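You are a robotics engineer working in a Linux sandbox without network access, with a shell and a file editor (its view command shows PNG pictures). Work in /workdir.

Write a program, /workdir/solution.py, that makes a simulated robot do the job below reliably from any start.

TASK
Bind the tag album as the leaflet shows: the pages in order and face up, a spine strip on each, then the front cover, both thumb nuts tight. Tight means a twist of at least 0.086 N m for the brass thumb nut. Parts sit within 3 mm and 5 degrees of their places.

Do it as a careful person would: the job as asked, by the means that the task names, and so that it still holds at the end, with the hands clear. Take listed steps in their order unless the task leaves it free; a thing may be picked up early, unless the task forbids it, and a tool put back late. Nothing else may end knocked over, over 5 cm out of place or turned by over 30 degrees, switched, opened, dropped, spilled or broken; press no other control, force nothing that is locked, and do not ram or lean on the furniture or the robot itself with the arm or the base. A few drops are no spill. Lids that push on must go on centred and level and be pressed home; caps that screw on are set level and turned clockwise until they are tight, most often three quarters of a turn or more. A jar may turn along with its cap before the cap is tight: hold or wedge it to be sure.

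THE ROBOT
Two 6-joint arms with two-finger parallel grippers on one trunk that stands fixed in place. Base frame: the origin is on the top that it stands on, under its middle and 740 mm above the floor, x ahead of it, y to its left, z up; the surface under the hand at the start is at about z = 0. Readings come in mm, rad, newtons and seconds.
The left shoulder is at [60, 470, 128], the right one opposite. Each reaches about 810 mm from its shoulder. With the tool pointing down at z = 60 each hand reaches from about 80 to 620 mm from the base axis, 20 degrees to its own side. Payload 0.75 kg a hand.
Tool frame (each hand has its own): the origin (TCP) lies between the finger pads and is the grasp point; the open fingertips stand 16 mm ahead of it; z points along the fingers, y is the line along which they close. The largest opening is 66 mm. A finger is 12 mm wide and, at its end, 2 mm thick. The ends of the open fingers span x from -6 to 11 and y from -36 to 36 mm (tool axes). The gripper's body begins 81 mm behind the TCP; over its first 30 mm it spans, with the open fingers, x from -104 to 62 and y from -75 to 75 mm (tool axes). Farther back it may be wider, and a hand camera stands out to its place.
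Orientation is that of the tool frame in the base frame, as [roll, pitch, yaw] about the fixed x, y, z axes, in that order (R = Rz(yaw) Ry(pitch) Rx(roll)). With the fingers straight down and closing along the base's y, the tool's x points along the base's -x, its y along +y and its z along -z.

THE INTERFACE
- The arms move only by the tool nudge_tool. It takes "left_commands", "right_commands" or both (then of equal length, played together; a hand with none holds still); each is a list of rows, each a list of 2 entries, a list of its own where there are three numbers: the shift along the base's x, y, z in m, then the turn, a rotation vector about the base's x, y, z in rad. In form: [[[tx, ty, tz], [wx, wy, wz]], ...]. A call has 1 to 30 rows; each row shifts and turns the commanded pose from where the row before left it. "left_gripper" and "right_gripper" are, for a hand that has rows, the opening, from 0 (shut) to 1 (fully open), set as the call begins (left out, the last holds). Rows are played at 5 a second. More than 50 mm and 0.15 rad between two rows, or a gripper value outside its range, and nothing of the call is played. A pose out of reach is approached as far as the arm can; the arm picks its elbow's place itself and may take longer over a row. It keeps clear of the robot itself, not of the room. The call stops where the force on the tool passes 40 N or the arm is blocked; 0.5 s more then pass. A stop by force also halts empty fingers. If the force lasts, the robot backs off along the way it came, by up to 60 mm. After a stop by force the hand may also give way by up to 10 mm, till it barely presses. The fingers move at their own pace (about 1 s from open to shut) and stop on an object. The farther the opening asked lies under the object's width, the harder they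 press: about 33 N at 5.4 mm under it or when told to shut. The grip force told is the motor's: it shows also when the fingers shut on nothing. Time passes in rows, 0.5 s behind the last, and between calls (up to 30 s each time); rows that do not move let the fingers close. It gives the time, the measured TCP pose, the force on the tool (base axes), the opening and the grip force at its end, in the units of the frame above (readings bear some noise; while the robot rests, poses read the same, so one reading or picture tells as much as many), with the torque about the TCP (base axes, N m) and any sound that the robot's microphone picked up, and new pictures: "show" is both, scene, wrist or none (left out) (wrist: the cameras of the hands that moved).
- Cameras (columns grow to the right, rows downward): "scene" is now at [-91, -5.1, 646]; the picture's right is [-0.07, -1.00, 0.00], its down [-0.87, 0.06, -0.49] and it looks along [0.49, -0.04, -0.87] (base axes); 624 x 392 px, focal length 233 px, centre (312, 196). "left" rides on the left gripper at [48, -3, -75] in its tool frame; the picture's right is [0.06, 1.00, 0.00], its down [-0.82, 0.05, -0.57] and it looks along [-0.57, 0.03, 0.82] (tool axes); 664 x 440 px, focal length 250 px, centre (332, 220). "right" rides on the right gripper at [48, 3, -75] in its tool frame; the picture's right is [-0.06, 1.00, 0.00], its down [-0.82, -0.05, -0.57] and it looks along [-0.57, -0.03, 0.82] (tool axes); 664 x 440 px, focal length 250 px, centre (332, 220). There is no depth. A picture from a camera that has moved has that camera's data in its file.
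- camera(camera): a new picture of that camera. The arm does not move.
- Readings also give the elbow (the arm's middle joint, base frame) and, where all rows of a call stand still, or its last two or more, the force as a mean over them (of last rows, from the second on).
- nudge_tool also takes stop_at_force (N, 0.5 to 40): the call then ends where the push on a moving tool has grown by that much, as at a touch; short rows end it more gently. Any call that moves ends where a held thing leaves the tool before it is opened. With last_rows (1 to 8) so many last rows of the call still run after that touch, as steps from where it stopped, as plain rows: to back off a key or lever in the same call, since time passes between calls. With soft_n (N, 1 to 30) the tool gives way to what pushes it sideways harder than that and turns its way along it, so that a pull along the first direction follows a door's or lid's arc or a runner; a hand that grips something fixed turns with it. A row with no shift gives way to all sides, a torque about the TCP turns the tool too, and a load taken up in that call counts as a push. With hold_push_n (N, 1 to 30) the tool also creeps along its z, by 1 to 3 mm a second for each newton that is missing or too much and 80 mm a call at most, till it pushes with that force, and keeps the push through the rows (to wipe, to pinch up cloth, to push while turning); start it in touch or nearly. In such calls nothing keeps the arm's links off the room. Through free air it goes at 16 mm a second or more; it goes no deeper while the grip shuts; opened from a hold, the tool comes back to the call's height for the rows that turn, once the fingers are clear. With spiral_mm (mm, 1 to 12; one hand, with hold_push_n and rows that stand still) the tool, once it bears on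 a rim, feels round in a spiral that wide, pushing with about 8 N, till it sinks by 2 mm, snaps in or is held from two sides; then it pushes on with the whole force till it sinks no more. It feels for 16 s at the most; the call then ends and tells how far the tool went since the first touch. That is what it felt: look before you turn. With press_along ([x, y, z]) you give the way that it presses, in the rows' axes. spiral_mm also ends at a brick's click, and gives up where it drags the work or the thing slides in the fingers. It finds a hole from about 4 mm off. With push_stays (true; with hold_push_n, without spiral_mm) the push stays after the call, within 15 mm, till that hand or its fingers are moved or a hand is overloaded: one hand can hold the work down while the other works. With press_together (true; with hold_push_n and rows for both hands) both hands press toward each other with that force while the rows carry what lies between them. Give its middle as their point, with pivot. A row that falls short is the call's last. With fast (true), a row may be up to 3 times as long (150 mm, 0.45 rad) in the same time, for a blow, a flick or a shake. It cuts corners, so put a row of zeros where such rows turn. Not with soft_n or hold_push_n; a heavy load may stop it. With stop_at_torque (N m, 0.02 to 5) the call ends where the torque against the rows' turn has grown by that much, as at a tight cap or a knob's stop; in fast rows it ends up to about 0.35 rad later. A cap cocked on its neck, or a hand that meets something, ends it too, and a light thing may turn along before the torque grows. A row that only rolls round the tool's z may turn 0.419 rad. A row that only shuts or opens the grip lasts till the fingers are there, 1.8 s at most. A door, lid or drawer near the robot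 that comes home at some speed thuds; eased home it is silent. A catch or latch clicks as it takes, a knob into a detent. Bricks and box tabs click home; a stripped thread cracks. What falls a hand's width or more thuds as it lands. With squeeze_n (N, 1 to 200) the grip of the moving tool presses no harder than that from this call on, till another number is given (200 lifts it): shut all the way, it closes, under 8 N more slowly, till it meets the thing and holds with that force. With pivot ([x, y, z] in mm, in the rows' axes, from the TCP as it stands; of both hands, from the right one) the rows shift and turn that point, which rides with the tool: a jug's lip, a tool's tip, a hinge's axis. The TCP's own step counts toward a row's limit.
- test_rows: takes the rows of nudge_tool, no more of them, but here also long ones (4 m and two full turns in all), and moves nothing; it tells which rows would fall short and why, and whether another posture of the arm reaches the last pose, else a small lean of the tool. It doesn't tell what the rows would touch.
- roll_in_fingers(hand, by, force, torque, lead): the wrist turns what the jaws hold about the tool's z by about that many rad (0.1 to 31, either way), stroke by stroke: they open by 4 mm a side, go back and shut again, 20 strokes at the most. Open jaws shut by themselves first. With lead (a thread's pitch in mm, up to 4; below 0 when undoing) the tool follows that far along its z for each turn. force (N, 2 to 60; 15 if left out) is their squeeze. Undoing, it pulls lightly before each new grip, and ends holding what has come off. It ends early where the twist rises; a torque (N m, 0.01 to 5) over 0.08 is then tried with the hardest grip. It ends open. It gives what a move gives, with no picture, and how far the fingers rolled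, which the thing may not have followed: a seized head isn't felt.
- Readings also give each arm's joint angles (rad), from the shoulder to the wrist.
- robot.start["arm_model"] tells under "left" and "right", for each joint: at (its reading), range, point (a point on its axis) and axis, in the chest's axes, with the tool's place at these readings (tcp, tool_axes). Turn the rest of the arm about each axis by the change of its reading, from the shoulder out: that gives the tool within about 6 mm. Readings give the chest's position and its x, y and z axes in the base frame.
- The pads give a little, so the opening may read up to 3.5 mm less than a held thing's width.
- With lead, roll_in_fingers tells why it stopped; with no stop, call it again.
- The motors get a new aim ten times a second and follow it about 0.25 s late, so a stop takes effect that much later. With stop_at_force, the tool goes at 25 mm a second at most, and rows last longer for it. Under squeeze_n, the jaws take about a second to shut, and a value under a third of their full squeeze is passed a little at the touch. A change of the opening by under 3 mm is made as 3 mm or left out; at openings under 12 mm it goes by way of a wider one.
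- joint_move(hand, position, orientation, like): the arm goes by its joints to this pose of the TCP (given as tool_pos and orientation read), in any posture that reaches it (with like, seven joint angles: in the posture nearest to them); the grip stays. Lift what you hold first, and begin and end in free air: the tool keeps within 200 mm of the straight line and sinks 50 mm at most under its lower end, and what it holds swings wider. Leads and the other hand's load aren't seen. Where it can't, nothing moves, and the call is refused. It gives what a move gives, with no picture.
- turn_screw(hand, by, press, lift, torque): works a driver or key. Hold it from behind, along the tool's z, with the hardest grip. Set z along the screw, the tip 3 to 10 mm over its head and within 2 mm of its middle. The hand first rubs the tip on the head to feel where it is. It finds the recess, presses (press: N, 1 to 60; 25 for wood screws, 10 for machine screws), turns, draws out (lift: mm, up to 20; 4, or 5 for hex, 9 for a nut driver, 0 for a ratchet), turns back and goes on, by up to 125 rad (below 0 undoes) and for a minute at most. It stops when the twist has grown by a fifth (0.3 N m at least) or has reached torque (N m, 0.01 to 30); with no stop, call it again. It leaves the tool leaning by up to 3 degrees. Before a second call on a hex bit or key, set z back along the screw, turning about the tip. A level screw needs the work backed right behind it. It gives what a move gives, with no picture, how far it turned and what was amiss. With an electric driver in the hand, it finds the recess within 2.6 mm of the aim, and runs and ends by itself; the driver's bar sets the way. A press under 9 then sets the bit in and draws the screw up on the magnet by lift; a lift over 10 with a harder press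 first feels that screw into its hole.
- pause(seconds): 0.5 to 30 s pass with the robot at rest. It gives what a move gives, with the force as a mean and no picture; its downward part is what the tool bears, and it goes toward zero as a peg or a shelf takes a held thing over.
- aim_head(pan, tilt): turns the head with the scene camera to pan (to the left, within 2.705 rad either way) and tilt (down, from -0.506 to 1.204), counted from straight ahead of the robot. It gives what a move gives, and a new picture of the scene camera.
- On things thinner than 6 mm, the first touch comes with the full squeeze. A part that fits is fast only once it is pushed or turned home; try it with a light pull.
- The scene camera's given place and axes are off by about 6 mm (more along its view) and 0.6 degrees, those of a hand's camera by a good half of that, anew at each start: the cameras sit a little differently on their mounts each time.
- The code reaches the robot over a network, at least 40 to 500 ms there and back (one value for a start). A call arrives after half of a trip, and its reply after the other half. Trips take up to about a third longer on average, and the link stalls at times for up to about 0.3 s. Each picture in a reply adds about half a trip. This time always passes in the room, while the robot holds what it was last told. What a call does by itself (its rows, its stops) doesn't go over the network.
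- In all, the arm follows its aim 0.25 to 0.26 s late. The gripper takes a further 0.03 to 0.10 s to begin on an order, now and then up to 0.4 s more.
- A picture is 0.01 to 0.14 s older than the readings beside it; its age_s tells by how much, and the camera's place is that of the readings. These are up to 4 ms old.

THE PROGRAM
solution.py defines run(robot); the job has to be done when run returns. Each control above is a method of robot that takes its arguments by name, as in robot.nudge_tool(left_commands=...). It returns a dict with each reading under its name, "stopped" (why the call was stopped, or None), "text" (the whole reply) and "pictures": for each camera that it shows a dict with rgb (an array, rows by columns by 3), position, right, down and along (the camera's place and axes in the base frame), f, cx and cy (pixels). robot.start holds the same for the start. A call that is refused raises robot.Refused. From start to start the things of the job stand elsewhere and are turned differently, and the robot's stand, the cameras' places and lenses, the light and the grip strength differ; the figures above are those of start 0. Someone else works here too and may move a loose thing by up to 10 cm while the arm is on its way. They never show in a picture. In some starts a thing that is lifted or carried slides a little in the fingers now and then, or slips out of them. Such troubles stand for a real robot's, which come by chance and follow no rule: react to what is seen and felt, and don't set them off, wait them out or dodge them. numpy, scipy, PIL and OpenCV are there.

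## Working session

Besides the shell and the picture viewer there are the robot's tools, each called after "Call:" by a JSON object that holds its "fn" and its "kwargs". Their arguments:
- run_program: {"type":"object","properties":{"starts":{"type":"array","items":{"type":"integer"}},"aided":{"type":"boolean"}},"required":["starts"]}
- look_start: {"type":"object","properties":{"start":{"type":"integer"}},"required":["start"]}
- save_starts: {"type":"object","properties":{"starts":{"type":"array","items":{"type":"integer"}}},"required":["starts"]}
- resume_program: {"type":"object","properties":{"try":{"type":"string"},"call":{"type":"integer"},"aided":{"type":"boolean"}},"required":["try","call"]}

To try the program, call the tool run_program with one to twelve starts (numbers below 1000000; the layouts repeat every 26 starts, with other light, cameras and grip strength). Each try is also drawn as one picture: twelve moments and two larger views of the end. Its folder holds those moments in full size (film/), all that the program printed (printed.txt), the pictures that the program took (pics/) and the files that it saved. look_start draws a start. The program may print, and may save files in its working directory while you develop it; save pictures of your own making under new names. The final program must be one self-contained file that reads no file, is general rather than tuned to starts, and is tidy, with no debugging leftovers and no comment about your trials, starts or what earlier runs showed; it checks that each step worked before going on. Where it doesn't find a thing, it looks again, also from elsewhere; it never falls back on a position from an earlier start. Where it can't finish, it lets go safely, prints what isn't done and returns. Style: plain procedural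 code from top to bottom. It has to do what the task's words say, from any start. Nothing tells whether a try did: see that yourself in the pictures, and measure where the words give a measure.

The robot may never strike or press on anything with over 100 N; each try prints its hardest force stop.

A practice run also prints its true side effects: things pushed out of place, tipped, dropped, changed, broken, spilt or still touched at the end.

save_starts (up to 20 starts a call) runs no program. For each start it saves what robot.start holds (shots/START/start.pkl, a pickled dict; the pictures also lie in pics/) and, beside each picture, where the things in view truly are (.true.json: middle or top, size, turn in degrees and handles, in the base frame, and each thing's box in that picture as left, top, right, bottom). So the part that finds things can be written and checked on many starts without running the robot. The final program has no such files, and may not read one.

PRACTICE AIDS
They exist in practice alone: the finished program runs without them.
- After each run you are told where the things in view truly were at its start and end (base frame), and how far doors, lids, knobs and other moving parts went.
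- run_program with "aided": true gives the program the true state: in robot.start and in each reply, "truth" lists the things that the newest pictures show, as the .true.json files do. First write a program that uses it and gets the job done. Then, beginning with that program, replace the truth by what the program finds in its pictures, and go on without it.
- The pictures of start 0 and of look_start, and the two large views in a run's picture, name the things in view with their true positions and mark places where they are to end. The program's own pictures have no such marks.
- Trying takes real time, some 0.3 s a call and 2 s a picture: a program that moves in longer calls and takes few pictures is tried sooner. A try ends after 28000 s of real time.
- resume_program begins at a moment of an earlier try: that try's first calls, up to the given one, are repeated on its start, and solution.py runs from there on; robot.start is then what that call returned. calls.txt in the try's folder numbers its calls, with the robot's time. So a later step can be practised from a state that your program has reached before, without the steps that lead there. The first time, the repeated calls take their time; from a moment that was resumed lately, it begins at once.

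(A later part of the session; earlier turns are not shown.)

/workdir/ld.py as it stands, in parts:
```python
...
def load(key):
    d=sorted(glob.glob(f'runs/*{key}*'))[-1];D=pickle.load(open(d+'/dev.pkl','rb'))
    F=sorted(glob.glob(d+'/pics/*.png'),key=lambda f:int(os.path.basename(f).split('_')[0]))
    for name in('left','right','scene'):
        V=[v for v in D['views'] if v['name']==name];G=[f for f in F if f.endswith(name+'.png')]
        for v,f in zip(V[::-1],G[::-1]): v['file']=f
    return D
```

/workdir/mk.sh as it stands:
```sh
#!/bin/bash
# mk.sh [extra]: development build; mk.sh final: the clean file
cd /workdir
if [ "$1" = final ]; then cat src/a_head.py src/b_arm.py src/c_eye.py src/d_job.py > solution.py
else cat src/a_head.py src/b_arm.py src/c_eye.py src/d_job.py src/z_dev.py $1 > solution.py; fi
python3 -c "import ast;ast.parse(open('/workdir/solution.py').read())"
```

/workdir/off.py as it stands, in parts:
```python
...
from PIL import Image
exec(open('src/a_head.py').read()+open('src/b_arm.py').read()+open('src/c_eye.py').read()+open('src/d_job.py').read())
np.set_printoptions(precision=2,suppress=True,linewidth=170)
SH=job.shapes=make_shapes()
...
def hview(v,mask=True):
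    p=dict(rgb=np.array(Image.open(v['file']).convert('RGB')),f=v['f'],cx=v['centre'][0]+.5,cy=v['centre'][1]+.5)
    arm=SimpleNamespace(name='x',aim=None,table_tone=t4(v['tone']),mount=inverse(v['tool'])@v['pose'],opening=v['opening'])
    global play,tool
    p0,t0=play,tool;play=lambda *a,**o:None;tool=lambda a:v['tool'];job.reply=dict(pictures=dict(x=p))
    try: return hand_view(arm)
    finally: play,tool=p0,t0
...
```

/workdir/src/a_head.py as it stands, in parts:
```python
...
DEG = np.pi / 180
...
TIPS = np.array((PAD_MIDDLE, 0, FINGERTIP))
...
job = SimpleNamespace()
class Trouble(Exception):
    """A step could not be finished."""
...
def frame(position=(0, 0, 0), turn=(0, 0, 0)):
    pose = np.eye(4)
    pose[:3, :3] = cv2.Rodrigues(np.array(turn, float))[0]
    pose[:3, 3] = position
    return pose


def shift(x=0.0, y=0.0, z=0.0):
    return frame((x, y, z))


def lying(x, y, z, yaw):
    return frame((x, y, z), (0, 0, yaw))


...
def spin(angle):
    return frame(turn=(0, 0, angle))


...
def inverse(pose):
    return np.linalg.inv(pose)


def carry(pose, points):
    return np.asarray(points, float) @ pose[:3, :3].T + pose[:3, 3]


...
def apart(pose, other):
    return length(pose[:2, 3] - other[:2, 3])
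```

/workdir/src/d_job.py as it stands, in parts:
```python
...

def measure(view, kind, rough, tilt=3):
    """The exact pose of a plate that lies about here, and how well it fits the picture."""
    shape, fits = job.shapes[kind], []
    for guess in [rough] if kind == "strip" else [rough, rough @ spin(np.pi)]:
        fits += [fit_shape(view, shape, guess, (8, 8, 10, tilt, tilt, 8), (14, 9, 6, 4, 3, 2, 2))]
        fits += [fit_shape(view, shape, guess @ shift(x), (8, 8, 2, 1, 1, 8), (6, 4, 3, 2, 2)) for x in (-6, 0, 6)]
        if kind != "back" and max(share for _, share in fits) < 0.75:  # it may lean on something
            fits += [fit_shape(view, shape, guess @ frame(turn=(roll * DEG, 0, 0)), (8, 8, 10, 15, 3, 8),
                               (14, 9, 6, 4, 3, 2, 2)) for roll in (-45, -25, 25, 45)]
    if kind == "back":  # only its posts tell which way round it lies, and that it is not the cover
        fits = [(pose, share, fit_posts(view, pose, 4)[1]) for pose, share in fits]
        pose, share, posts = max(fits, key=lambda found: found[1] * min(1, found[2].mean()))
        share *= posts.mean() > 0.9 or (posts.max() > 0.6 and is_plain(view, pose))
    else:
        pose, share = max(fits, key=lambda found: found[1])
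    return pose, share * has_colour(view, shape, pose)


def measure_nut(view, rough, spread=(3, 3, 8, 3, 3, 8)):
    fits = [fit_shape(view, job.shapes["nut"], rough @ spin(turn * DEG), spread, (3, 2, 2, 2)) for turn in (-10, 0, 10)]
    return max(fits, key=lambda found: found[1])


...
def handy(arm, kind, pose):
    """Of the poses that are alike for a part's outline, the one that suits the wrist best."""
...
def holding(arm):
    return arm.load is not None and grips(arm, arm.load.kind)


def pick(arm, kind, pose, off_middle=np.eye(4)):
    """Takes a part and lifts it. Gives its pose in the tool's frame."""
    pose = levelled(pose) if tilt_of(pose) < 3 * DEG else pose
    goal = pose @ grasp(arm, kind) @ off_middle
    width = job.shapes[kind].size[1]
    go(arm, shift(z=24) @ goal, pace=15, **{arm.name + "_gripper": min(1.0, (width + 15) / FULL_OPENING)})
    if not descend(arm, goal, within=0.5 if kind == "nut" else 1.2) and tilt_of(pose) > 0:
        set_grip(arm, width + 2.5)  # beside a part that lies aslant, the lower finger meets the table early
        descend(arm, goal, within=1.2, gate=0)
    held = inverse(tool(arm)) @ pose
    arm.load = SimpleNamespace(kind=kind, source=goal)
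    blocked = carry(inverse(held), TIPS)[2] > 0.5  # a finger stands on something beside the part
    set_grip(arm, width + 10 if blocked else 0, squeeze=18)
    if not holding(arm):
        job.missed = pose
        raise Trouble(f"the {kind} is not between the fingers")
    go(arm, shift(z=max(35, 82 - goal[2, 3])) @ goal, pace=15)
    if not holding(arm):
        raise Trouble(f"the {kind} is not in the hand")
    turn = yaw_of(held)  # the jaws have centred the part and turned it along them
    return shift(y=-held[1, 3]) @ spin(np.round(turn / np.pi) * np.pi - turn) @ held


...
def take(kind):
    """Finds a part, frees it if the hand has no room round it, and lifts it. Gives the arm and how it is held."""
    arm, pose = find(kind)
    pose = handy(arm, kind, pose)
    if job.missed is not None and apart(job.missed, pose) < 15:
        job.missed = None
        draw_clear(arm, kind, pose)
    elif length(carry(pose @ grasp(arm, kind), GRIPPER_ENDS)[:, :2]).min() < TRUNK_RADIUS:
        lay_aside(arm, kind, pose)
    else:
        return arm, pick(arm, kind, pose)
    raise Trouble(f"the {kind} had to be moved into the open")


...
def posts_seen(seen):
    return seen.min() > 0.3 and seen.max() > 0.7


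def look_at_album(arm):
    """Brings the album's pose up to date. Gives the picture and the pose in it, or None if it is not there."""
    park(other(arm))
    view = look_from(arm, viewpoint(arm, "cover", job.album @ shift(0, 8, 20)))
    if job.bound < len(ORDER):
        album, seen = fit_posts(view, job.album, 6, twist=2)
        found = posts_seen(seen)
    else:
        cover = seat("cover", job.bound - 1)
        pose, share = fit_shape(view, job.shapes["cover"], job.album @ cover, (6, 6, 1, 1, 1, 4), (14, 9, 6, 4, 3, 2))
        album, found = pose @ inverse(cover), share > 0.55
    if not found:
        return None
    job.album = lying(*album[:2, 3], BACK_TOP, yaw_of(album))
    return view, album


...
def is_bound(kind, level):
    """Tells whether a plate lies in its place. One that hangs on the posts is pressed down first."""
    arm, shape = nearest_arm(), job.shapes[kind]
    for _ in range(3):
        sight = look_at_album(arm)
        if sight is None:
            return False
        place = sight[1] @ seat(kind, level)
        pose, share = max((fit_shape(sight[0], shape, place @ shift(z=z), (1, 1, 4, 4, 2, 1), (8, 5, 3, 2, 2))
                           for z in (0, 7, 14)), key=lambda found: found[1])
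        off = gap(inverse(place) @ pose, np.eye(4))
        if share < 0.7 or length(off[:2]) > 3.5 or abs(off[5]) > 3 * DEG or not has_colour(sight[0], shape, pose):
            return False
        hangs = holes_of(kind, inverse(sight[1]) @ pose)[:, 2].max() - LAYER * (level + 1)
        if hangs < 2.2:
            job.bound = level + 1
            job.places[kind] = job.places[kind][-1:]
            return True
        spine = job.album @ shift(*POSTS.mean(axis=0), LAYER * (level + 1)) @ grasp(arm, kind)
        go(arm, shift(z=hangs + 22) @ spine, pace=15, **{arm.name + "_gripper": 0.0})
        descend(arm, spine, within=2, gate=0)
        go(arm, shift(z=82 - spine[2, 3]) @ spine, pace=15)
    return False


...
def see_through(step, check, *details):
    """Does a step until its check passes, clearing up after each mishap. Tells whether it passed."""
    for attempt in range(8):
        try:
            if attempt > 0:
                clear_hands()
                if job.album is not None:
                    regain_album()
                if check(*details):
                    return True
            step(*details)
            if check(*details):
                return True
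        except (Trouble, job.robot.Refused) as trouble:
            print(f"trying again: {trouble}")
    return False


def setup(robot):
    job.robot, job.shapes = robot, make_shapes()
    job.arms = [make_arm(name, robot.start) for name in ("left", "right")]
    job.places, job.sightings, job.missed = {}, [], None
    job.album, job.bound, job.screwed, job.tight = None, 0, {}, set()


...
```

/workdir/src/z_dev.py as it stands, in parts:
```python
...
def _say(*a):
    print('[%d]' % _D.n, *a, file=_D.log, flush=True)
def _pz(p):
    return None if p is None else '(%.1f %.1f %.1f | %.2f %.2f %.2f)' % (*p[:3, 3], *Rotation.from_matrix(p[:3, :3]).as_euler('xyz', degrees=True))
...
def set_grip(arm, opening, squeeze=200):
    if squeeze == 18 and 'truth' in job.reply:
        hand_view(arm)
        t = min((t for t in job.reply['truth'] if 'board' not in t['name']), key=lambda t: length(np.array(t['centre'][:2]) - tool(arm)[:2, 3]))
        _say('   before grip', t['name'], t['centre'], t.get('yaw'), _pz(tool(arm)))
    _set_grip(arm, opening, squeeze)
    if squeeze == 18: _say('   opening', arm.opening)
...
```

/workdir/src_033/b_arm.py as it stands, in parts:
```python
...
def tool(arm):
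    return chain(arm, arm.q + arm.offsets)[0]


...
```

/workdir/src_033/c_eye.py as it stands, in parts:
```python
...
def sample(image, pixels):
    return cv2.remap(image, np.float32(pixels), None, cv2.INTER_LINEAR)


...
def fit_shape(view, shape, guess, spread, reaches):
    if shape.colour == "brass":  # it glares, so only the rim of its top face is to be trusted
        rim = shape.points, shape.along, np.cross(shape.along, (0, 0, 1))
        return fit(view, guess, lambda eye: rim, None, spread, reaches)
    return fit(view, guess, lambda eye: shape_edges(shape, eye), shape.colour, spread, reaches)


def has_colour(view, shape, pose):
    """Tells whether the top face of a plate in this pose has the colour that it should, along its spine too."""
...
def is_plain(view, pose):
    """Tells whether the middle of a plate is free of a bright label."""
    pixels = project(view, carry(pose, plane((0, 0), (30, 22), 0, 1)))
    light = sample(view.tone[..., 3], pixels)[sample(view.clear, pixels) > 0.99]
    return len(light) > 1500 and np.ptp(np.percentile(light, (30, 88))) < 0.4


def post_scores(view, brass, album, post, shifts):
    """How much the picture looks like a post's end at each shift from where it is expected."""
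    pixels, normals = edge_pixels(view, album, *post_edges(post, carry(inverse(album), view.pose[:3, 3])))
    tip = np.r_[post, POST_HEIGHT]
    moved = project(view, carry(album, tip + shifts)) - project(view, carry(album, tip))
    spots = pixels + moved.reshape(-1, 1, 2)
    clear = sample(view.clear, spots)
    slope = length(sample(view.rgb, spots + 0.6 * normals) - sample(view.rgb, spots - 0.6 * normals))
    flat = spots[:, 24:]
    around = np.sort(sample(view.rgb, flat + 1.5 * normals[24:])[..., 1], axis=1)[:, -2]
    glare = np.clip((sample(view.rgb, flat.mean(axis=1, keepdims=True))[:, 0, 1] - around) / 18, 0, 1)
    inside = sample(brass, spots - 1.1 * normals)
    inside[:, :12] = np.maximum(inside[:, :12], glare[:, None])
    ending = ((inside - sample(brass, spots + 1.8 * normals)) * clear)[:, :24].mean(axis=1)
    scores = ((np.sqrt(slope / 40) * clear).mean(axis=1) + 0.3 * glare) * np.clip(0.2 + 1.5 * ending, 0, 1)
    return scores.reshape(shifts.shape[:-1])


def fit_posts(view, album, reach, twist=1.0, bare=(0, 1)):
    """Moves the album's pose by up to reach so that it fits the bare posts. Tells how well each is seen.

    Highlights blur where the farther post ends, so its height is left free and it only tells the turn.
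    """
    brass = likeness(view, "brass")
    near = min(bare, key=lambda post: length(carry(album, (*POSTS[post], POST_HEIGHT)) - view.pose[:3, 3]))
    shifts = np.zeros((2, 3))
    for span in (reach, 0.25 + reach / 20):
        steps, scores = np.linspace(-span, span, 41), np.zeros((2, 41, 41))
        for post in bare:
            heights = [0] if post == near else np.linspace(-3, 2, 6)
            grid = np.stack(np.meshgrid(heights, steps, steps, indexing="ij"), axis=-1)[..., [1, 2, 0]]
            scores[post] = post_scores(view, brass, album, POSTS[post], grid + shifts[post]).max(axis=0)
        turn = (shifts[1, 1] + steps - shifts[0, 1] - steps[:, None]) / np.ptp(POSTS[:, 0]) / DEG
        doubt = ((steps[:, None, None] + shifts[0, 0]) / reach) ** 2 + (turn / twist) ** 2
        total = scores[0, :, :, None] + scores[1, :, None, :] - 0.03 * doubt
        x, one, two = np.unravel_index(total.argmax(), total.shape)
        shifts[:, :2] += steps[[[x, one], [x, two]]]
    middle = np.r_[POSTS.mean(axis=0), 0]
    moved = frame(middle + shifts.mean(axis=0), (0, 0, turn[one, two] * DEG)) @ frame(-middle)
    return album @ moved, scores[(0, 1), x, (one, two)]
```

View /workdir/pics/m.png

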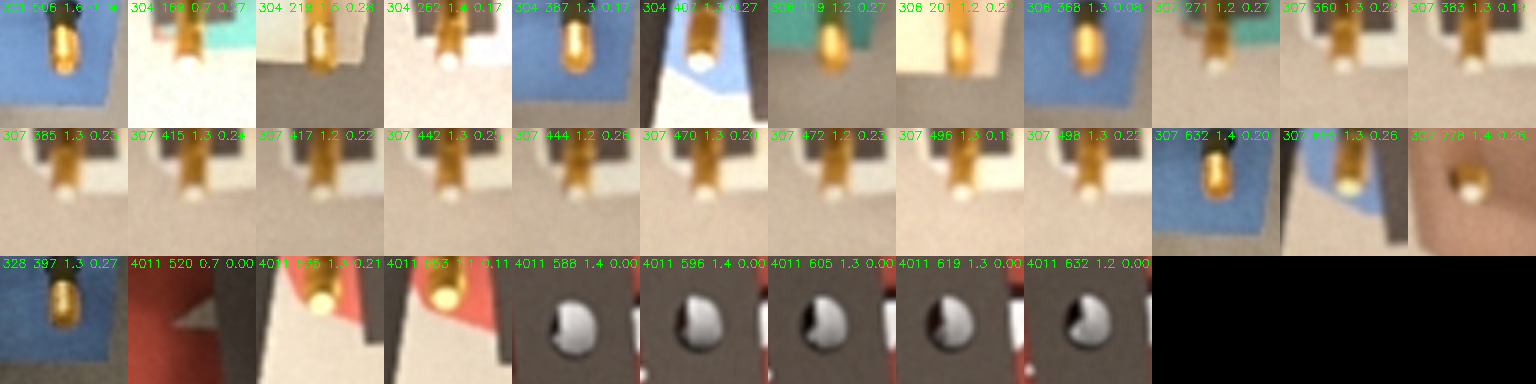

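```bash
cd /workdir; python3 - <<'E'
p='src/c_eye.py';s=open(p).read()
s=s.replace('''    inside = sample(brass, spots - 1.1 * normals)
    inside[:, :12]''','''    inside = sample(brass, spots - 1.1 * normals)
    glare *= np.clip(inside.sum(axis=1) / 1.5, 0, 1)  # a white spot with no brass round it is no post
    inside[:, :12]''')
s=s.replace('''        steps, scores = np.linspace(-span, span, 41), np.zeros((2, 41, 41))
''','''        steps = np.linspace(-span, span, 61 if span > 6 else 41)
        scores = np.zeros((2, len(steps), len(steps)))
''')
open(p,'w').write(s)
E
cat > /tmp/p2.py <<'E'
exec(open('off.py').read())
import time
rng=np.random.default_rng(0)
for d in ('030_start1','030_start4','030_start6','030_start7','032_start8','033_start10','033_start11'):
    D=load(d);R=[];O=[];t=time.time()
    for v in D['views']:
        F=[f for f in v['fits'] if f['colour']=='posts']
        if not F or 'file' not in v or v['opening']<60 or any(f['colour']=='brown' and f['guess'][2,3]<20 for f in v['fits']): continue
        f=F[-1]
        if f['share']<.8: continue
        view=hview(v)
        a,s=fit_posts(view,f['guess'],6,twist=2)
        g=f['pose']@lying(*rng.uniform(-8,8,2),0,rng.uniform(-5,5)*DEG)
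        b,s2=fit_posts(view,g,12,twist=4)
        R.append((v['n'],apart(a,f['pose']),s.min(),apart(b,f['pose']),s2.min()))
        for k in range(2):
            an=rng.uniform(0,6.28);g=f['pose']@lying(*(rng.uniform(20,35)*np.array([np.cos(an),np.sin(an)])),0,rng.uniform(-12,12)*DEG)
            b,s2=fit_posts(view,g,12,twist=4)
            if apart(b,f['pose'])>3: O.append((v['n'],s2.min(),s2.max()))
    R=np.array(R);O=np.array(O)
    print(d,len(R),'same: err max %.2f seen min %.2f'%(R[:,1].max(),R[:,2].min()),'wide: err',np.sort(R[:,3])[-3:],'seen',np.sort(R[:,4])[:3],'false',O[np.argsort(-O[:,1])[:3]].tolist(),'%.0fs'%(time.time()-t))
E
python3 /tmp/p2.py | sed 's/\([0-9]\.[0-9][0-9]\)[0-9]*/\1/g'
```

```text
030_start1 10 same: err max 0.00 seen min 1.31 wide: err [0.18 0.29 0.29] seen [1.33 1.36 1.42] false [[466.0, 0.17, 1.75], [610.0, 0.11, 0.14], [568.0, 0.10, 0.18]] 6s
030_start4 10 same: err max 0.00 seen min 0.69 wide: err [0.12 0.12 1.25] seen [0.61 0.82 0.97] false [[169.0, 0.18, 0.21], [345.0, 0.16, 0.19], [219.0, 0.15, 0.64]] 5s
030_start6 10 same: err max 0.00 seen min 1.04 wide: err [0.28 0.29 0.33] seen [1.04 1.04 1.16] false [[241.0, 0.15, 0.23], [412.0, 0.15, 0.18], [282.0, 0.12, 0.14]] 5s
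030_start7 24 same: err max 0.31 seen min 1.15 wide: err [0.29 0.3  0.35] seen [1.15 1.19 1.2 ] false [[592.0, 0.17, 0.17], [720.0, 0.16, 1.83], [498.0, 0.15, 0.16]] 12s
032_start8 12 same: err max 0.00 seen min 0.91 wide: err [0.13 0.14 0.44] seen [1.05 1.14 1.17] false [[236.0, 0.38, 0.67], [397.0, 0.19, 0.28], [110.0, 0.18, 0.25]] 6s
033_start10 15 same: err max 0.00 seen min 1.26 wide: err [0.23 0.26 0.28] seen [1.25 1.26 1.3 ] false [[297.0, 0.17, 0.85], [312.0, 0.14, 0.59], [283.0, 0.14, 0.77]] 8s
033_start11 27 same: err max 3.88 seen min 0.12 wide: err [0.64 0.73 5.26] seen [0.84 0.92 0.94] false [[167.0, 0.65, 0.81], [406.0, 0.16, 1.26], [298.0, 0.16, 0.23]] 14s
```

```bash
cd /workdir; python3 - <<'E'
p='src/d_job.py';s=open(p).read()
s=s.replace("return seen.min() > 0.3 and seen.max() > 0.7","return seen.min() > 0.45 and seen.max() > 0.7")
s=s.replace("fit_posts(view, job.album, 6, twist=2)","fit_posts(view, job.album, 12, twist=4)")
open(p,'w').write(s)
E
ls runs/040_start11/pics | head -6; cat > /tmp/p3.py <<'E'
exec(open('off.py').read())
import time
def pz(p): return '(%.1f %.1f %.1f | %.1f %.1f %.1f)' % (*p[:3, 3], *Rotation.from_matrix(p[:3, :3]).as_euler('xyz', degrees=True))
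D=load('040_start11');shape=SH['strip']
for v in D['views']:
    if v['n'] not in (380,400,428,454,456,458,476,502,504): continue
    view=hview(v);F=[f for f in v['fits'] if f['colour']=='black'];f=max(F,key=lambda f:f['share'])
    g=F[(F.index(f)//8)*8]['guess'] if v['n']==454 else F[0]['guess']
    print(v['n'],'guess',pz(g),'was',pz(f['pose']),'%.2f'%f['share'])
    out=[]
    for dz in (-12,0,12):
        for pitch in (-14,0,14):
            ray=g[:3,3]-view.pose[:3,3]
            gg=frame(ray*dz/ray[2])@g@frame(turn=(0,pitch*DEG,0))
            p,s=fit_shape(view,shape,gg,(8,8,10,3,8,8),(14,9,6,4,3,2,2))
            out.append((s,dz,pitch,p))
    for s,dz,pitch,p in sorted(out,key=lambda o:-o[0])[:3]: print('    %.2f'%s,dz,pitch,pz(p))
E
python3 /tmp/p3.py
```

```text
422_right.json
422_right.png
424_right.json
424_right.png
426_scene.json
426_scene.png
380 guess (190.0 -166.0 17.0 | 0.0 0.0 95.0) was (190.2 -163.2 14.6 | -43.0 -0.3 94.7) 0.78
    0.88 -12 -14 (192.0 -158.0 3.4 | 4.3 -5.5 95.2)
    0.87 -12 0 (192.0 -158.0 3.8 | 4.8 -4.8 95.2)
    0.77 -12 14 (192.5 -157.9 -1.6 | -2.0 1.8 94.4)
400 guess (192.2 -167.2 14.6 | 0.0 0.0 95.0) was (190.7 -158.5 2.3 | 0.3 -2.6 94.9) 0.93
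    0.95 0 0 (190.5 -156.8 1.3 | 0.4 -1.0 94.9)
    0.95 12 14 (190.5 -156.8 1.5 | 0.2 -0.8 94.9)
    0.93 12 0 (190.5 -156.0 0.4 | -0.5 -0.7 94.9)
428 guess (170.7 -152.5 2.3 | 0.0 0.0 95.0) was (169.9 -149.9 1.6 | 0.4 -1.1 95.0) 0.93
    0.91 12 0 (170.2 -151.3 2.7 | 3.2 -2.6 94.9)
    0.91 12 14 (170.2 -151.4 3.3 | -2.4 -1.9 95.0)
    0.91 -12 -14 (170.1 -151.2 2.0 | 1.8 -3.3 94.9)Traceback (most recent call last):
  File "/tmp/p3.py", line 8, in <module>
    g=F[(F.index(f)//8)*8]['guess'] if v['n']==454 else F[0]['guess']
         ~~~~~~~^^^
ValueError: The truth value of an array with more than one element is ambiguous. Use a.any() or a.all()
```

```bash
cd /workdir; sed -i "s/    g=F\[(F.index.*/    g=lying(*f['guess'][:3,3],yaw_of(f['guess']))/" /tmp/p3.py; python3 /tmp/p3.py | tail -24
```

```text
454 guess (164.4 -95.3 27.0 | 0.0 0.0 90.0) was (167.9 -97.4 33.7 | 0.2 -1.6 95.7) 0.41
    0.43 -12 0 (166.2 -96.4 21.8 | -0.1 -10.0 94.0)
    0.43 -12 14 (166.0 -96.4 23.4 | 0.9 -5.1 93.7)
    0.42 -12 -14 (166.3 -96.5 22.3 | -0.8 -12.7 93.8)
456 guess (169.6 -112.0 1.9 | 0.0 0.0 90.0) was (168.8 -115.1 19.3 | 25.1 -10.6 93.5) 0.71
    0.83 12 -14 (168.1 -115.2 18.3 | -2.4 -20.1 93.6)
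    0.75 0 -14 (168.1 -114.7 17.3 | -1.2 -17.3 93.6)
    0.73 -12 -14 (168.1 -114.1 14.7 | -0.9 -14.0 93.6)
458 guess (166.8 -107.1 19.3 | 0.0 0.0 95.0) was (168.0 -113.6 22.5 | 4.2 -8.7 94.0) 0.72
    0.90 0 -14 (167.8 -112.8 17.9 | 1.5 -14.2 93.7)
    0.90 0 0 (167.8 -112.8 17.9 | 1.4 -14.1 93.7)
    0.90 12 0 (167.8 -112.8 18.0 | 1.5 -14.0 93.7)
476 guess (160.0 -111.6 22.5 | 0.0 0.0 90.0) was (161.4 -114.0 22.9 | 27.3 -8.0 92.7) 0.71
    0.86 -12 -14 (160.4 -113.5 17.4 | 1.1 -13.8 92.3)
    0.84 0 -14 (160.4 -113.6 17.9 | -0.9 -13.0 92.3)
    0.76 -12 0 (160.5 -113.8 19.1 | 0.2 -11.4 92.4)
502 guess (177.4 -108.0 22.9 | 0.0 0.0 90.0) was (178.3 -109.4 18.0 | -2.4 -12.8 91.5) 0.92
    0.93 -12 -14 (178.4 -109.5 17.4 | -2.3 -14.2 91.6)
    0.93 -12 0 (178.4 -109.5 17.4 | -2.2 -14.0 91.6)
    0.93 0 -14 (178.4 -109.5 17.4 | -2.3 -14.1 91.6)
504 guess (178.3 -105.4 18.0 | 0.0 0.0 90.0) was (178.3 -110.2 20.3 | 2.1 -9.9 91.8) 0.75
    0.91 0 0 (178.3 -109.8 17.5 | 1.9 -13.5 91.7)
    0.91 12 0 (178.3 -109.8 17.6 | 2.0 -13.4 91.7)
    0.91 12 14 (178.2 -109.8 17.7 | 0.4 -13.1 91.6)
```

```bash
cd /workdir; python3 - <<'E'
p='src/d_job.py';s=open(p).read()
a=s.index('def measure(view');b=s.index('def measure_nut(')
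s=s[:a]+'''def best(fits):
    return max(fits, key=lambda found: found[1])


def measure(view, kind, rough, tilt=3):
    """The exact pose of a plate that lies about here, and how well it fits the picture."""
    shape, fits, wide = job.shapes[kind], [], (14, 9, 6, 4, 3, 2, 2)
    guesses = [rough] if kind == "strip" else [rough, rough @ spin(np.pi)]
    for guess in guesses:
        fits += [fit_shape(view, shape, guess, (8, 8, 10, tilt, tilt, 8), wide)]
        fits += [fit_shape(view, shape, guess @ shift(x), (8, 8, 2, 1, 1, 8), (6, 4, 3, 2, 2)) for x in (-6, 0, 6)]
    pose, share = best(fits)
    if kind == "back":  # only its posts tell which way round it lies, and that it is not the cover
        fits = [(pose, share, fit_posts(view, pose, 4)[1]) for pose, share in fits]
        pose, share, posts = max(fits, key=lambda found: found[1] * min(1, found[2].mean()))
        share *= posts.mean() > 0.9 or (posts.max() > 0.6 and is_plain(view, pose))
    elif share < 0.85:  # it may have fallen, and lie at another height or lean on something
        sight = rough[:3, 3] - view.pose[:3, 3]
        leans = [(up, 0, pitch) for up in (-12, 0, 12) for pitch in (-14, 0, 14)]
        leans += [(0, roll, 0) for roll in (-45, -25, 25, 45) if kind != "strip"]
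        fits = [fit_shape(view, shape, frame(sight * up / sight[2]) @ guess @ frame(turn=(roll * DEG, pitch * DEG, 0)),
                          (8, 8, 10, 3 + abs(roll) / 3, 8, 8), wide) for guess in guesses for up, roll, pitch in leans]
        if best(fits)[1] > share + 0.07:
            pose, share = best(fits)
    return pose, share * has_colour(view, shape, pose)


'''+s[b:]
s=s.replace('''    fits = [fit_shape(view, job.shapes["nut"], rough @ spin(turn * DEG), spread, (3, 2, 2, 2)) for turn in (-10, 0, 10)]
    return max(fits, key=lambda found: found[1])
''','''    return best(fit_shape(view, job.shapes["nut"], rough @ spin(turn * DEG), spread, (3, 2, 2, 2))
                for turn in (-10, 0, 10))
''')
s=s.replace('''        pose, share = max((fit_shape(sight[0], shape, place @ shift(z=z), (1, 1, 4, 4, 2, 1), (8, 5, 3, 2, 2))
                           for z in (0, 7, 14)), key=lambda found: found[1])
''','''        pose, share = best(fit_shape(sight[0], shape, place @ shift(z=z), (1, 1, 4, 4, 2, 1), (8, 5, 3, 2, 2))
                           for z in (0, 7, 14))
''')
s=s.replace('''    blocked = carry(inverse(held), TIPS)[2] > 0.5  # a finger stands on something beside the part
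    set_grip(arm, width + 10 if blocked else 0, squeeze=18)
    if not holding(arm):
        job.missed = pose
''','''    tips = carry(inverse(held), TIPS)[2]  # they stay above the part if a finger stands on something beside it
    set_grip(arm, 0 if tips < 0.5 else width + 10, squeeze=18)
    if not holding(arm):
        job.hemmed_in = pose if tips > -2 else None
''')
s=s.replace('''    pose = handy(arm, kind, pose)
    if job.missed is not None and apart(job.missed, pose) < 15:
        job.missed = None
        draw_clear''','''    pose = handy(arm, kind, pose)
    hemmed_in, job.hemmed_in = job.hemmed_in, None
    if hemmed_in is not None and apart(hemmed_in, pose) < 15:
        draw_clear''')
s=s.replace("job.sightings, job.missed =","job.sightings, job.hemmed_in =")
s=s.replace("for attempt in range(8):","for attempt in range(12):")
open(p,'w').write(s)
E
cat > src/stress.py <<'E'
import random as _rd
_S = SimpleNamespace(count={}, rows=None, key=None)
_play0 = play
def play(arm, aims, **o):
    key = (job.bound, len(job.screwed))
    n = _S.count.get(key, 0)
    if arm.load is not None and job.bound >= _FROM and n < (3 if job.bound == 9 else 2 if job.bound % 2 == 0 else 1) and holding(arm) and (len(aims) > 1 and not o or 'show' in o):
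        if _S.key != (key, n): _S.key, _S.rows = (key, n), _rd.randint(6, 40) if n != 1 else 999
        _S.rows -= len(aims)
        if _S.rows < 0 or 'show' in o:
            _S.count[key] = n + 1
            _play0(arm, aims[:max(1, len(aims) + _S.rows)])
            _play0(arm, [arm.aim] * 2, squeeze_n=200, **{arm.name + '_gripper': min(1, (arm.opening + 12) / 66)})
            _play0(arm, [arm.aim] * 2, **{arm.name + '_gripper': 0.0})
            _say('DROP', arm.load.kind, _pz(tool(arm)))
            raise Trouble('dropped')
    return _play0(arm, aims, **o)
def tighten(post): pass
def nut_is_tight(post): return True
_FROM = 5
E
./mk.sh src/stress.py; python3 /tmp/p3.py >/dev/null
```

```text
(no output)
```

Call:
{"fn": "run_program", "kwargs": {"starts": [12,13], "aided": true}}

```text
start 12: the program ran to its end; ended at 419 s after 153 calls; force stops 0; side effects: none; picture: runs/041_start12/film.png
truly, at the start (base frame, mm): album back with two posts middle [352.0, -21.0, 23.0], turned -135.0 degrees; black spine strip middle [275.0, -401.0, 16.0], turned -88.0 degrees; teal tag page middle [388.0, 140.0, 17.0], turned -90.0 degrees; black spine strip middle [317.0, -400.0, 16.0], turned -88.0 degrees; cream tag page middle [302.0, 300.0, 17.0], turned -90.0 degrees; black spine strip middle [359.0, -398.0, 16.0], turned -88.0 degrees; red tag page middle [388.0, 300.0, 17.0], turned -90.0 degrees; black spine strip middle [401.0, -396.0, 16.0], turned -88.0 degrees; blue tag page middle [302.0, 140.0, 17.0], turned -90.0 degrees; album front cover middle [375.0, -237.0, 16.0], turned -88.0 degrees; brass thumb nut middle [283.0, -209.0, 13.0], turned -88.0 degrees; brass thumb nut middle [285.0, -273.0, 13.0], turned -88.0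 degrees; tag page board middle [345.0, 220.0, 7.0], turned -90.0 degrees; tag album leaflet middle [613.0, -49.0, 133.0], turned -106.0 degrees; album parts board middle [335.0, -319.0, 7.0], turned -88.0 degrees
truly, at the end (base frame, mm): album back with two posts middle [352.0, -21.0, 23.0], turned -135.0 degrees; black spine strip middle [275.0, -401.0, 16.0], turned -88.0 degrees; teal tag page middle [388.0, 140.0, 17.0], turned -90.0 degrees; black spine strip middle [317.0, -400.0, 16.0], turned -88.0 degrees; cream tag page middle [302.0, 300.0, 17.0], turned -90.0 degrees; black spine strip middle [359.0, -398.0, 16.0], turned -88.0 degrees; red tag page middle [388.0, 300.0, 17.0], turned -90.0 degrees; black spine strip middle [401.0, -396.0, 16.0], turned -88.0 degrees; blue tag page middle [302.0, 140.0, 17.0], turned -90.0 degrees; album front cover middle [375.0, -237.0, 16.0], turned -88.0 degrees; brass thumb nut middle [283.0, -209.0, 13.0], turned -88.0 degrees; brass thumb nut middle [285.0, -273.0, 13.0], turned -88.0 degrees; rumpled yellow t-shirt middle [290.0, 524.0, 28.0], its own corners (two of the hem, then the upper outer ends) [[227.0, 542.0, 2.0], [256.0, 455.0, 2.0], [286.0, 428.0, 1.0], [246.0, 606.0, 1.0]], the middle of its top edge [389.0, 503.0, 2.0], 20% lying open; napkin middle [300.0, -603.0, 20.0], its own corners [[291.0, -515.0, 1.0], [277.0, -585.0, 6.0], [290.0, -707.0, 1.0], [381.0, -544.0, 1.0]], 24% lying open; album parts board middle [335.0, -319.0, 7.0], turned -88.0 degrees; tag page board middle [345.0, 220.0, 7.0], turned -90.0 degrees
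trying again: the album's back is not to be seen
trying again: the album's back is not to be seen
trying again: the album's back is not to be seen
trying again: the album's back is not to be seen
trying again: the album's back is not to be seen
trying again: the album's back is not to be seen
trying again: the album's back is not to be seen
trying again: the album's back is not to be seen
trying again: the album's back is not to be seen
trying again: the album's back is not to be seen
trying again: the album's back is not to be seen
trying again: the album's back is not to be seen
Not done: setting out the back, binding the teal page (layer 1), binding the strip (layer 2), binding the cream page (layer 3), binding the strip (layer 4), binding the red page (layer 5), binding the strip (layer 6), binding the blue page (layer 7), binding the strip (layer 8), binding the cover (layer 9), setting on the right nut, tightening the right nut, setting on the left nut, tightening the left nut

start 13: the program ran to its end; ended at 1023 s after 508 calls; force stops 0; side effects: none; picture: runs/041_start13/film.png
truly, at the start (base frame, mm): album back with two posts middle [272.0, 114.0, 23.0], turned -20.0 degrees; black spine strip middle [231.0, -231.0, 16.0], turned -93.0 degrees; teal tag page middle [338.0, 290.0, 17.0], turned -90.0 degrees; black spine strip middle [273.0, -234.0, 16.0], turned -93.0 degrees; cream tag page middle [252.0, 450.0, 17.0], turned -90.0 degrees; black spine strip middle [315.0, -236.0, 16.0], turned -93.0 degrees; red tag page middle [338.0, 450.0, 17.0], turned -90.0 degrees; black spine strip middle [357.0, -238.0, 16.0], turned -93.0 degrees; blue tag page middle [252.0, 290.0, 17.0], turned -90.0 degrees; album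 front cover middle [346.0, -78.0, 16.0], turned -93.0 degrees; brass thumb nut middle [261.0, -60.0, 13.0], turned 5.0 degrees; brass thumb nut middle [254.0, -104.0, 13.0], turned -93.0 degrees; album parts board middle [299.0, -155.0, 7.0], turned -93.0 degrees; tag album leaflet middle [555.0, 43.0, 133.0], turned -94.0 degrees; tag page board middle [295.0, 370.0, 7.0], turned -90.0 degrees; red ribbon reel middle [575.0, -350.0, 12.0], turned -90.0 degrees
truly, at the end (base frame, mm): album back with two posts middle [152.0, -8.0, 23.0], turned -89.0 degrees; black spine strip middle [231.0, -231.0, 16.0], turned -93.0 degrees; teal tag page middle [153.0, -8.0, 12.0], turned -90.0 degrees; black spine strip middle [170.0, -8.0, 14.0], turned -90.0 degrees; cream tag page middle [132.0, 194.0, 3.0], turned -90.0 degrees; black spine strip middle [315.0, -236.0, 16.0], turned -93.0 degrees; red tag page middle [338.0, 450.0, 17.0], turned -90.0 degrees; black spine strip middle [357.0, -238.0, 16.0], turned -93.0 degrees; blue tag page middle [252.0, 290.0, 17.0], turned -90.0 degrees; album front cover middle [346.0, -78.0, 16.0], turned -93.0 degrees; brass thumb nut middle [261.0, -60.0, 13.0], turned 5.0 degrees; brass thumb nut middle [254.0, -104.0, 13.0], turned -93.0 degrees; napkin middle [250.0, -453.0, 20.0], its own corners [[241.0, -365.0, 1.0], [228.0, -435.0, 6.0], [240.0, -557.0, 1.0], [331.0, -394.0, 1.0]], 24% lying open; tag page board middle [295.0, 370.0, 7.0], turned -90.0 degrees; rumpled yellow t-shirt middle [240.0, 674.0, 28.0], its own corners (two of the hem, then the upper outer ends) [[177.0, 692.0, 2.0], [205.0, 605.0, 2.0], [236.0, 578.0, 1.0], [196.0, 756.0, 1.0]], the middle of its top edge [339.0, 653.0, 2.0], 20% lying open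; red ribbon reel middle [575.0, -350.0, 12.0], turned -90.0 degrees
trying again: the left arm was stopped: stopped in row 1 (left hand): the held thing left the tool; the commanded pose is now the measured one
trying again: the cream page is not between the fingers
trying again: the cream page had to be moved into the open
trying again: the cream page is not between the fingers
trying again: the cream page had to be moved into the open
trying again: the cream page is not between the fingers
trying again: the cream page had to be moved into the open
trying again: the cream page is not between the fingers
trying again: the cream page had to be moved into the open
trying again: the cream page is not between the fingers
trying again: the cream page had to be moved into the open
trying again: the cream page had to be moved into the open
Not done: binding the cream page (layer 3), binding the strip (layer 4), binding the red page (layer 5), binding the strip (layer 6), binding the blue page (layer 7), binding the strip (layer 8), binding the cover (layer 9), setting on the right nut, tightening the right nut, setting on the left nut, tightening the left nut
```

```bash
cd /workdir; for d in runs/041*; do echo "## $d"; grep "DROP\|TROUBLE\|CHECK\|ASIDE\|DRAG\|MOVED\|Error" $d/dev.txt | grep -v "\] \(bind\|set_nut\|go\|descend\|step_down\|pick\|look_in_hand\) TROUBLE dropped" | cut -c1-130; done
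```

```text
## runs/041_start12
[23] set_up_album TROUBLE the album's back is not to be seen
[37] set_up_album TROUBLE the album's back is not to be seen
[48] set_up_album TROUBLE the album's back is not to be seen
[59] set_up_album TROUBLE the album's back is not to be seen
[70] set_up_album TROUBLE the album's back is not to be seen
[81] set_up_album TROUBLE the album's back is not to be seen
[92] set_up_album TROUBLE the album's back is not to be seen
[103] set_up_album TROUBLE the album's back is not to be seen
[114] set_up_album TROUBLE the album's back is not to be seen
[128] set_up_album TROUBLE the album's back is not to be seen
[140] set_up_album TROUBLE the album's back is not to be seen
[151] set_up_album TROUBLE the album's back is not to be seen
## runs/041_start13
[127] CHECK ('teal page', 0) True (156.3 1.5 9.0 | 0.00 0.00 -89.88)
[167] CHECK ('strip', 1) True (156.1 0.4 9.0 | 0.00 0.00 -90.32)
[187] go TROUBLE the left arm was stopped: stopped in row 1 (left hand): the held thing left the tool; the commanded pose is now t
[187] bind TROUBLE the left arm was stopped: stopped in row 1 (left hand): the held thing left the tool; the commanded pose is now
[196] CHECK ('cream page', 2) False (155.9 1.7 9.0 | 0.00 0.00 -90.08)
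[223] pick TROUBLE the cream page is not between the fingers
[223] lay_aside TROUBLE the cream page is not between the fingers
[223] bind TROUBLE the cream page is not between the fingers
[232] CHECK ('cream page', 2) False (155.8 1.3 9.0 | 0.00 0.00 -90.12)
[252] DRAGGED cream page (123.6 21.8 12.5 | 23.90 0.15 -90.33) to (98.4 4.6 73.6 | 178.95 4.42 88.98)
[252] bind TROUBLE the cream page had to be moved into the open
[261] CHECK ('cream page', 2) False (155.6 0.1 9.0 | 0.00 0.00 -90.09)
[280] pick TROUBLE the cream page is not between the fingers
[280] lay_aside TROUBLE the cream page is not between the fingers
[280] bind TROUBLE the cream page is not between the fingers
[289] CHECK ('cream page', 2) False (155.5 -0.3 9.0 | 0.00 0.00 -90.09)
[308] DRAGGED cream page (114.2 16.4 9.8 | 18.74 -0.20 -90.09) to (96.9 5.5 70.1 | 179.09 2.44 89.62)
[308] bind TROUBLE the cream page had to be moved into the open
[317] CHECK ('cream page', 2) False (155.7 -2.2 9.0 | 0.00 0.00 -89.76)
[329] pick TROUBLE the cream page is not between the fingers
[329] lay_aside TROUBLE the cream page is not between the fingers
[329] bind TROUBLE the cream page is not between the fingers
[337] CHECK ('cream page', 2) False (155.8 -3.3 9.0 | 0.00 0.00 -89.63)
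[361] DRAGGED cream page (99.4 14.5 2.1 | 0.77 0.06 -89.54) to (95.3 3.9 76.7 | 179.91 2.15 90.90)
[361] bind TROUBLE the cream page had to be moved into the open
[370] CHECK ('cream page', 2) False (155.7 -3.1 9.0 | 0.00 0.00 -89.59)
[382] pick TROUBLE the cream page is not between the fingers
[382] lay_aside TROUBLE the cream page is not between the fingers
[382] bind TROUBLE the cream page is not between the fingers
[391] CHECK ('cream page', 2) False (156.2 -5.1 9.0 | 0.00 0.00 -89.30)
[416] DRAGGED cream page (96.4 11.3 2.1 | 0.67 0.03 -89.44) to (97.7 6.7 78.6 | 179.41 1.75 89.41)
[416] bind TROUBLE the cream page had to be moved into the open
[424] CHECK ('cream page', 2) False (155.9 -5.0 9.0 | 0.00 0.00 -89.40)
[436] pick TROUBLE the cream page is not between the fingers
[436] lay_aside TROUBLE the cream page is not between the fingers
[436] bind TROUBLE the cream page is not between the fingers
[444] CHECK ('cream page', 2) False (156.2 -6.7 9.0 | 0.00 0.00 -88.98)
[468] DRAGGED cream page (94.0 10.8 1.9 | 0.61 0.03 -89.50) to (98.4 0.0 78.5 | 179.05 2.01 88.84)
[468] bind TROUBLE the cream page had to be moved into the open
[476] CHECK ('cream page', 2) False (156.0 -6.9 9.0 | 0.00 0.00 -89.01)
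[505] ASIDE cream page (92.0 5.6 1.8 | 0.65 0.10 -89.71)
[505] bind TROUBLE the cream page had to be moved into the open
```

```bash
cd /workdir; awk -F'[][]' '$2>=5 && $2<=37' runs/041_start12/dev.txt | grep -v "  fit" | cut -c1-170 | head -50; echo; awk -F'[][]' '$2>=178 && $2<=330' runs/041_start13/dev.txt | grep -v "  fit\|posts" | cut -c1-170 | head -60
```

```text
[9] mount left (46.8 -1.2 -71.8 | -34.99 0.02 86.37) [ 0.13 -0.16 -0.03  5.18]
[12] mount right (47.7 2.8 -73.8 | -35.18 0.09 93.58) [ 0.07 -0.11 -0.05  5.3 ]
[14] survey back [(350, -12), (383, -231)]
[16]   posts [1.04 0.93] [-1.4   0.77  0.  ] 0.17
[16]   posts [1.02 0.94] [-1.25  1.51  0.  ] 0.36
[16]   posts [1.02 0.94] [-1.31  1.53  0.  ] 0.30
[16]   posts [0.86 0.08] [-2.49  3.21  0.  ] 0.08
[16]   measure back [(346.1 -22.3 9.3 | -2.10 0.72 -133.33) 0.94]
[19]   posts [1.49 1.07] [0.8  0.24 0.  ] -0.36
[19]   posts [1.44 1.07] [ 3.36  1.95 -0.  ] -0.44
[19]   posts [1.47 1.08] [0.6  1.02 0.  ] -0.36
[19]   posts [1.47 1.08] [0.59 0.94 0.  ] -0.41
[19]   measure back [(348.5 -19.9 9.3 | -2.94 -1.25 -132.22) 0.96]
[21]   posts [1.35 0.32] [ 0.13 -0.31  0.  ] -0.67
[21]   posts [1.33 0.49] [ 4.35 -0.93  0.  ] 1.55
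[21]   posts [1.36 0.43] [-0.38 -1.97  0.  ] 1.64
[21]   posts [1.36 0.43] [-0.4  -1.97  0.  ] 1.64
[21]   measure back [(349.4 -18.4 8.0 | -1.70 -0.83 -131.99) 0.99]
[21]   offsets [ 0.    0.    0.    0.    0.    0.    0.49  0.08 -0.1  -1.85 -0.37  0.04]
[23]   posts [1.07 1.12] [-1.  -1.3  0. ] 0.14
[23]   posts [1.1  1.11] [ 2.56 -1.   -0.  ] 0.15
[23]   posts [1.1  1.12] [-0.99 -0.95  0.  ] 0.24
[23]   posts [1.09 1.12] [-0.99 -1.    0.  ] 0.18
[23]   measure back [(353.9 -21.0 9.7 | -1.03 -0.26 -131.79) 0.98]
[23]   offsets [ 0.    0.    0.    0.    0.    0.    0.76  0.29 -0.39 -2.43 -0.22  3.59]
[23] set_up_album TROUBLE the album's back is not to be seen
[25] == set_up_album []
[28] survey back [(350, -12), (383, -231)]
[30]   posts [0.37 1.33] [0.11 0.14 0.  ] -0.23
[30]   posts [0.37 1.33] [0.1  0.13 0.  ] -0.27
[30]   posts [0.37 1.35] [-2.66  0.05  0.  ] -0.21
[30]   measure back [(353.0 -22.5 10.2 | -0.12 -0.20 -135.23) 0.88]
[33]   posts [1.  1.1] [-0.86 -1.49  0.  ] 0.39
[33]   posts [1.01 1.1 ] [0.57 0.14 0.  ] -0.32
[33]   posts [1.01 1.09] [0.6  0.13 0.  ] -0.36
[33]   posts [0.46 1.03] [-4.66  1.37  0.  ] -0.71
[33]   measure back [(353.5 -20.2 8.9 | -0.72 -0.14 -135.00) 0.97]
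[35]   posts [1.29 0.67] [-0.55 -2.63 -0.  ] 1.68
[35]   posts [0.28 0.66] [ 2.48 -1.86  0.  ] -0.56
[35]   posts [1.29 0.66] [-0.55 -2.48  0.  ] 1.61
[35]   posts [1.29 0.66] [-0.53 -2.46  0.  ] 1.58
[35]   measure back [(353.5 -20.0 9.1 | -0.46 0.32 -135.14) 0.97]
[35]   offsets [ 0.    0.    0.    0.    0.    0.    0.74  0.12  0.03 -2.78 -0.07  0.06]
[37]   posts [1.13 1.13] [-1.59 -1.33  0.  ] 0.03
[37]   posts [1.11 1.14] [ 2.1  -1.21 -0.  ] -0.11
[37]   posts [1.13 1.13] [-1.69 -1.23  0.  ] 0.01
[37]   posts [1.08 1.13] [ 0.12 -0.46  0.  ] -0.73
[37]   measure back [(354.7 -24.2 8.6 | -0.20 -0.54 -131.43) 0.98]
[37]   offsets [ 0.    0.    0.    0.    0.    0.    0.94  1.01 -1.7  -2.86  0.56  2.8 ]
[37] set_up_album TROUBLE the album's back is not to be seen

[182]   descend True z 29.7 [-0.51 -0.06  0.43] [-0.3  -0.42  0.07] F [0.8, 0.9, 2.3]
[183]    before grip cream tag page [252.0, 450.0, 17.0] -90.0 (259.9 447.2 29.2 | -179.58 -0.29 89.51)
[184]    opening 53.0
[187] nudge_tool {} stopped in row 1 (left hand): the held thing left the tool; the commanded pose is now the measured one 
[187] go TROUBLE the left arm was stopped: stopped in row 1 (left hand): the held thing left the tool; the commanded pose is now the measured one
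[187] bind TROUBLE the left arm was stopped: stopped in row 1 (left hand): the held thing left the tool; the commanded pose is now the measured one
[191] == regain_album []
[196] CHECK ('cream page', 2) False (155.9 1.7 9.0 | 0.00 0.00 -90.08)
[196] == bind [cream page 2]
[198]   measure cream page [(128.7 19.8 11.0 | 46.39 -0.31 89.58) 0.71]
[201]   measure cream page [(204.2 373.3 29.0 | -1.30 -15.12 64.80) 0.30]
[201]   measure cream page [(390.3 476.4 19.3 | -27.01 7.51 -84.86) 0.33]
[201]   measure cream page [(196.1 482.2 9.4 | -0.28 0.88 107.64) 0.26]
[201]   measure cream page [(277.5 461.5 9.9 | -1.02 -3.63 -0.06) 0.55]
[201]   measure cream page [(292.3 414.7 21.0 | 1.66 5.80 89.53) 0.00]
[201]   measure cream page [(245.7 513.1 34.2 | 0.21 -3.01 0.00) 0.67]
[203] survey cream page [(167, 516), (113, 336), (110, 30), (161, 315), (230, -402), (386, 459)]
[205]   measure cream page [(123.9 21.6 12.3 | 23.73 0.13 -90.32) 0.96]
[207]   measure cream page [(123.5 21.7 12.5 | 24.13 0.01 -90.34) 0.95]
[216]   descend False z 22.8 [ 0.7  -0.68 -6.57] [0.22 0.33 0.33] F [0.2, 6.6, 12.7]
[221]   descend False z 22.8 [ 2.9   0.25 -4.59] [ 0.16 -0.26  0.69] F [0.8, -0.1, 4.9]
[222]    before grip cream tag page [118.0, 20.0, 13.0] -90.0 (116.4 69.1 27.4 | 154.75 18.26 80.58)
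[223]    opening 62.9
[223] pick TROUBLE the cream page is not between the fingers
[223] lay_aside TROUBLE the cream page is not between the fingers
[223] bind TROUBLE the cream page is not between the fingers
[227] == regain_album []
[232] CHECK ('cream page', 2) False (155.8 1.3 9.0 | 0.00 0.00 -90.12)
[232] == bind [cream page 2]
[234]   measure cream page [(123.6 21.8 12.5 | 23.90 0.15 -90.33) 0.96]
[248]   descend False z 23.8 [-1.32  1.1  -8.68] [0.43 0.09 0.41] F [-0.1, -2.2, 6.0]
[252] DRAGGED cream page (123.6 21.8 12.5 | 23.90 0.15 -90.33) to (98.4 4.6 73.6 | 178.95 4.42 88.98)
[252] bind TROUBLE the cream page had to be moved into the open
[256] == regain_album []
[261] CHECK ('cream page', 2) False (155.6 0.1 9.0 | 0.00 0.00 -90.09)
[261] == bind [cream page 2]
[263]   measure cream page [(114.2 16.3 9.9 | 19.06 -0.24 -90.14) 0.92]
[273]   descend False z 20.5 [ 0.55 -0.63 -6.74] [ 0.41  0.39 -0.15] F [-0.9, 3.2, 12.1]
[278]   descend False z 20.5 [ 2.01  0.13 -5.32] [0.4  0.28 0.06] F [0.1, 0.2, 7.4]
[279]    before grip cream tag page [109.0, 14.0, 11.0] -90.0 (108.6 63.9 25.8 | 159.43 19.46 82.89)
[280]    opening 62.7
[280] pick TROUBLE the cream page is not between the fingers
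[280] lay_aside TROUBLE the cream page is not between the fingers
[280] bind TROUBLE the cream page is not between the fingers
[284] == regain_album []
[289] CHECK ('cream page', 2) False (155.5 -0.3 9.0 | 0.00 0.00 -90.09)
[289] == bind [cream page 2]
[291]   measure cream page [(114.2 16.4 9.8 | 18.74 -0.20 -90.09) 0.94]
[304]   descend False z 21.1 [ -0.28   0.12 -10.64] [0.19 0.43 0.31] F [-1.0, 0.5, 3.9]
[308] DRAGGED cream page (114.2 16.4 9.8 | 18.74 -0.20 -90.09) to (96.9 5.5 70.1 | 179.09 2.44 89.62)
[308] bind TROUBLE the cream page had to be moved into the open
[312] == regain_album []
[317] CHECK ('cream page', 2) False (155.7 -2.2 9.0 | 0.00 0.00 -89.76)
[317] == bind [cream page 2]
[322]   measure cream page [(99.2 14.5 2.2 | 0.77 0.06 -89.48) 0.95]
[327]   descend False z 13.6 [  1.79   1.77 -14.04] [0.26 0.29 0.65] F [0.4, 0.1, 5.6]
[328]    before grip cream tag page [94.0, 13.0, 3.0] -89.0 (96.9 60.3 27.7 | 179.70 20.26 89.88)
[329]    opening 65.8
[329] pick TROUBLE the cream page is not between the fingers
[329] lay_aside TROUBLE the cream page is not between the fingers
```

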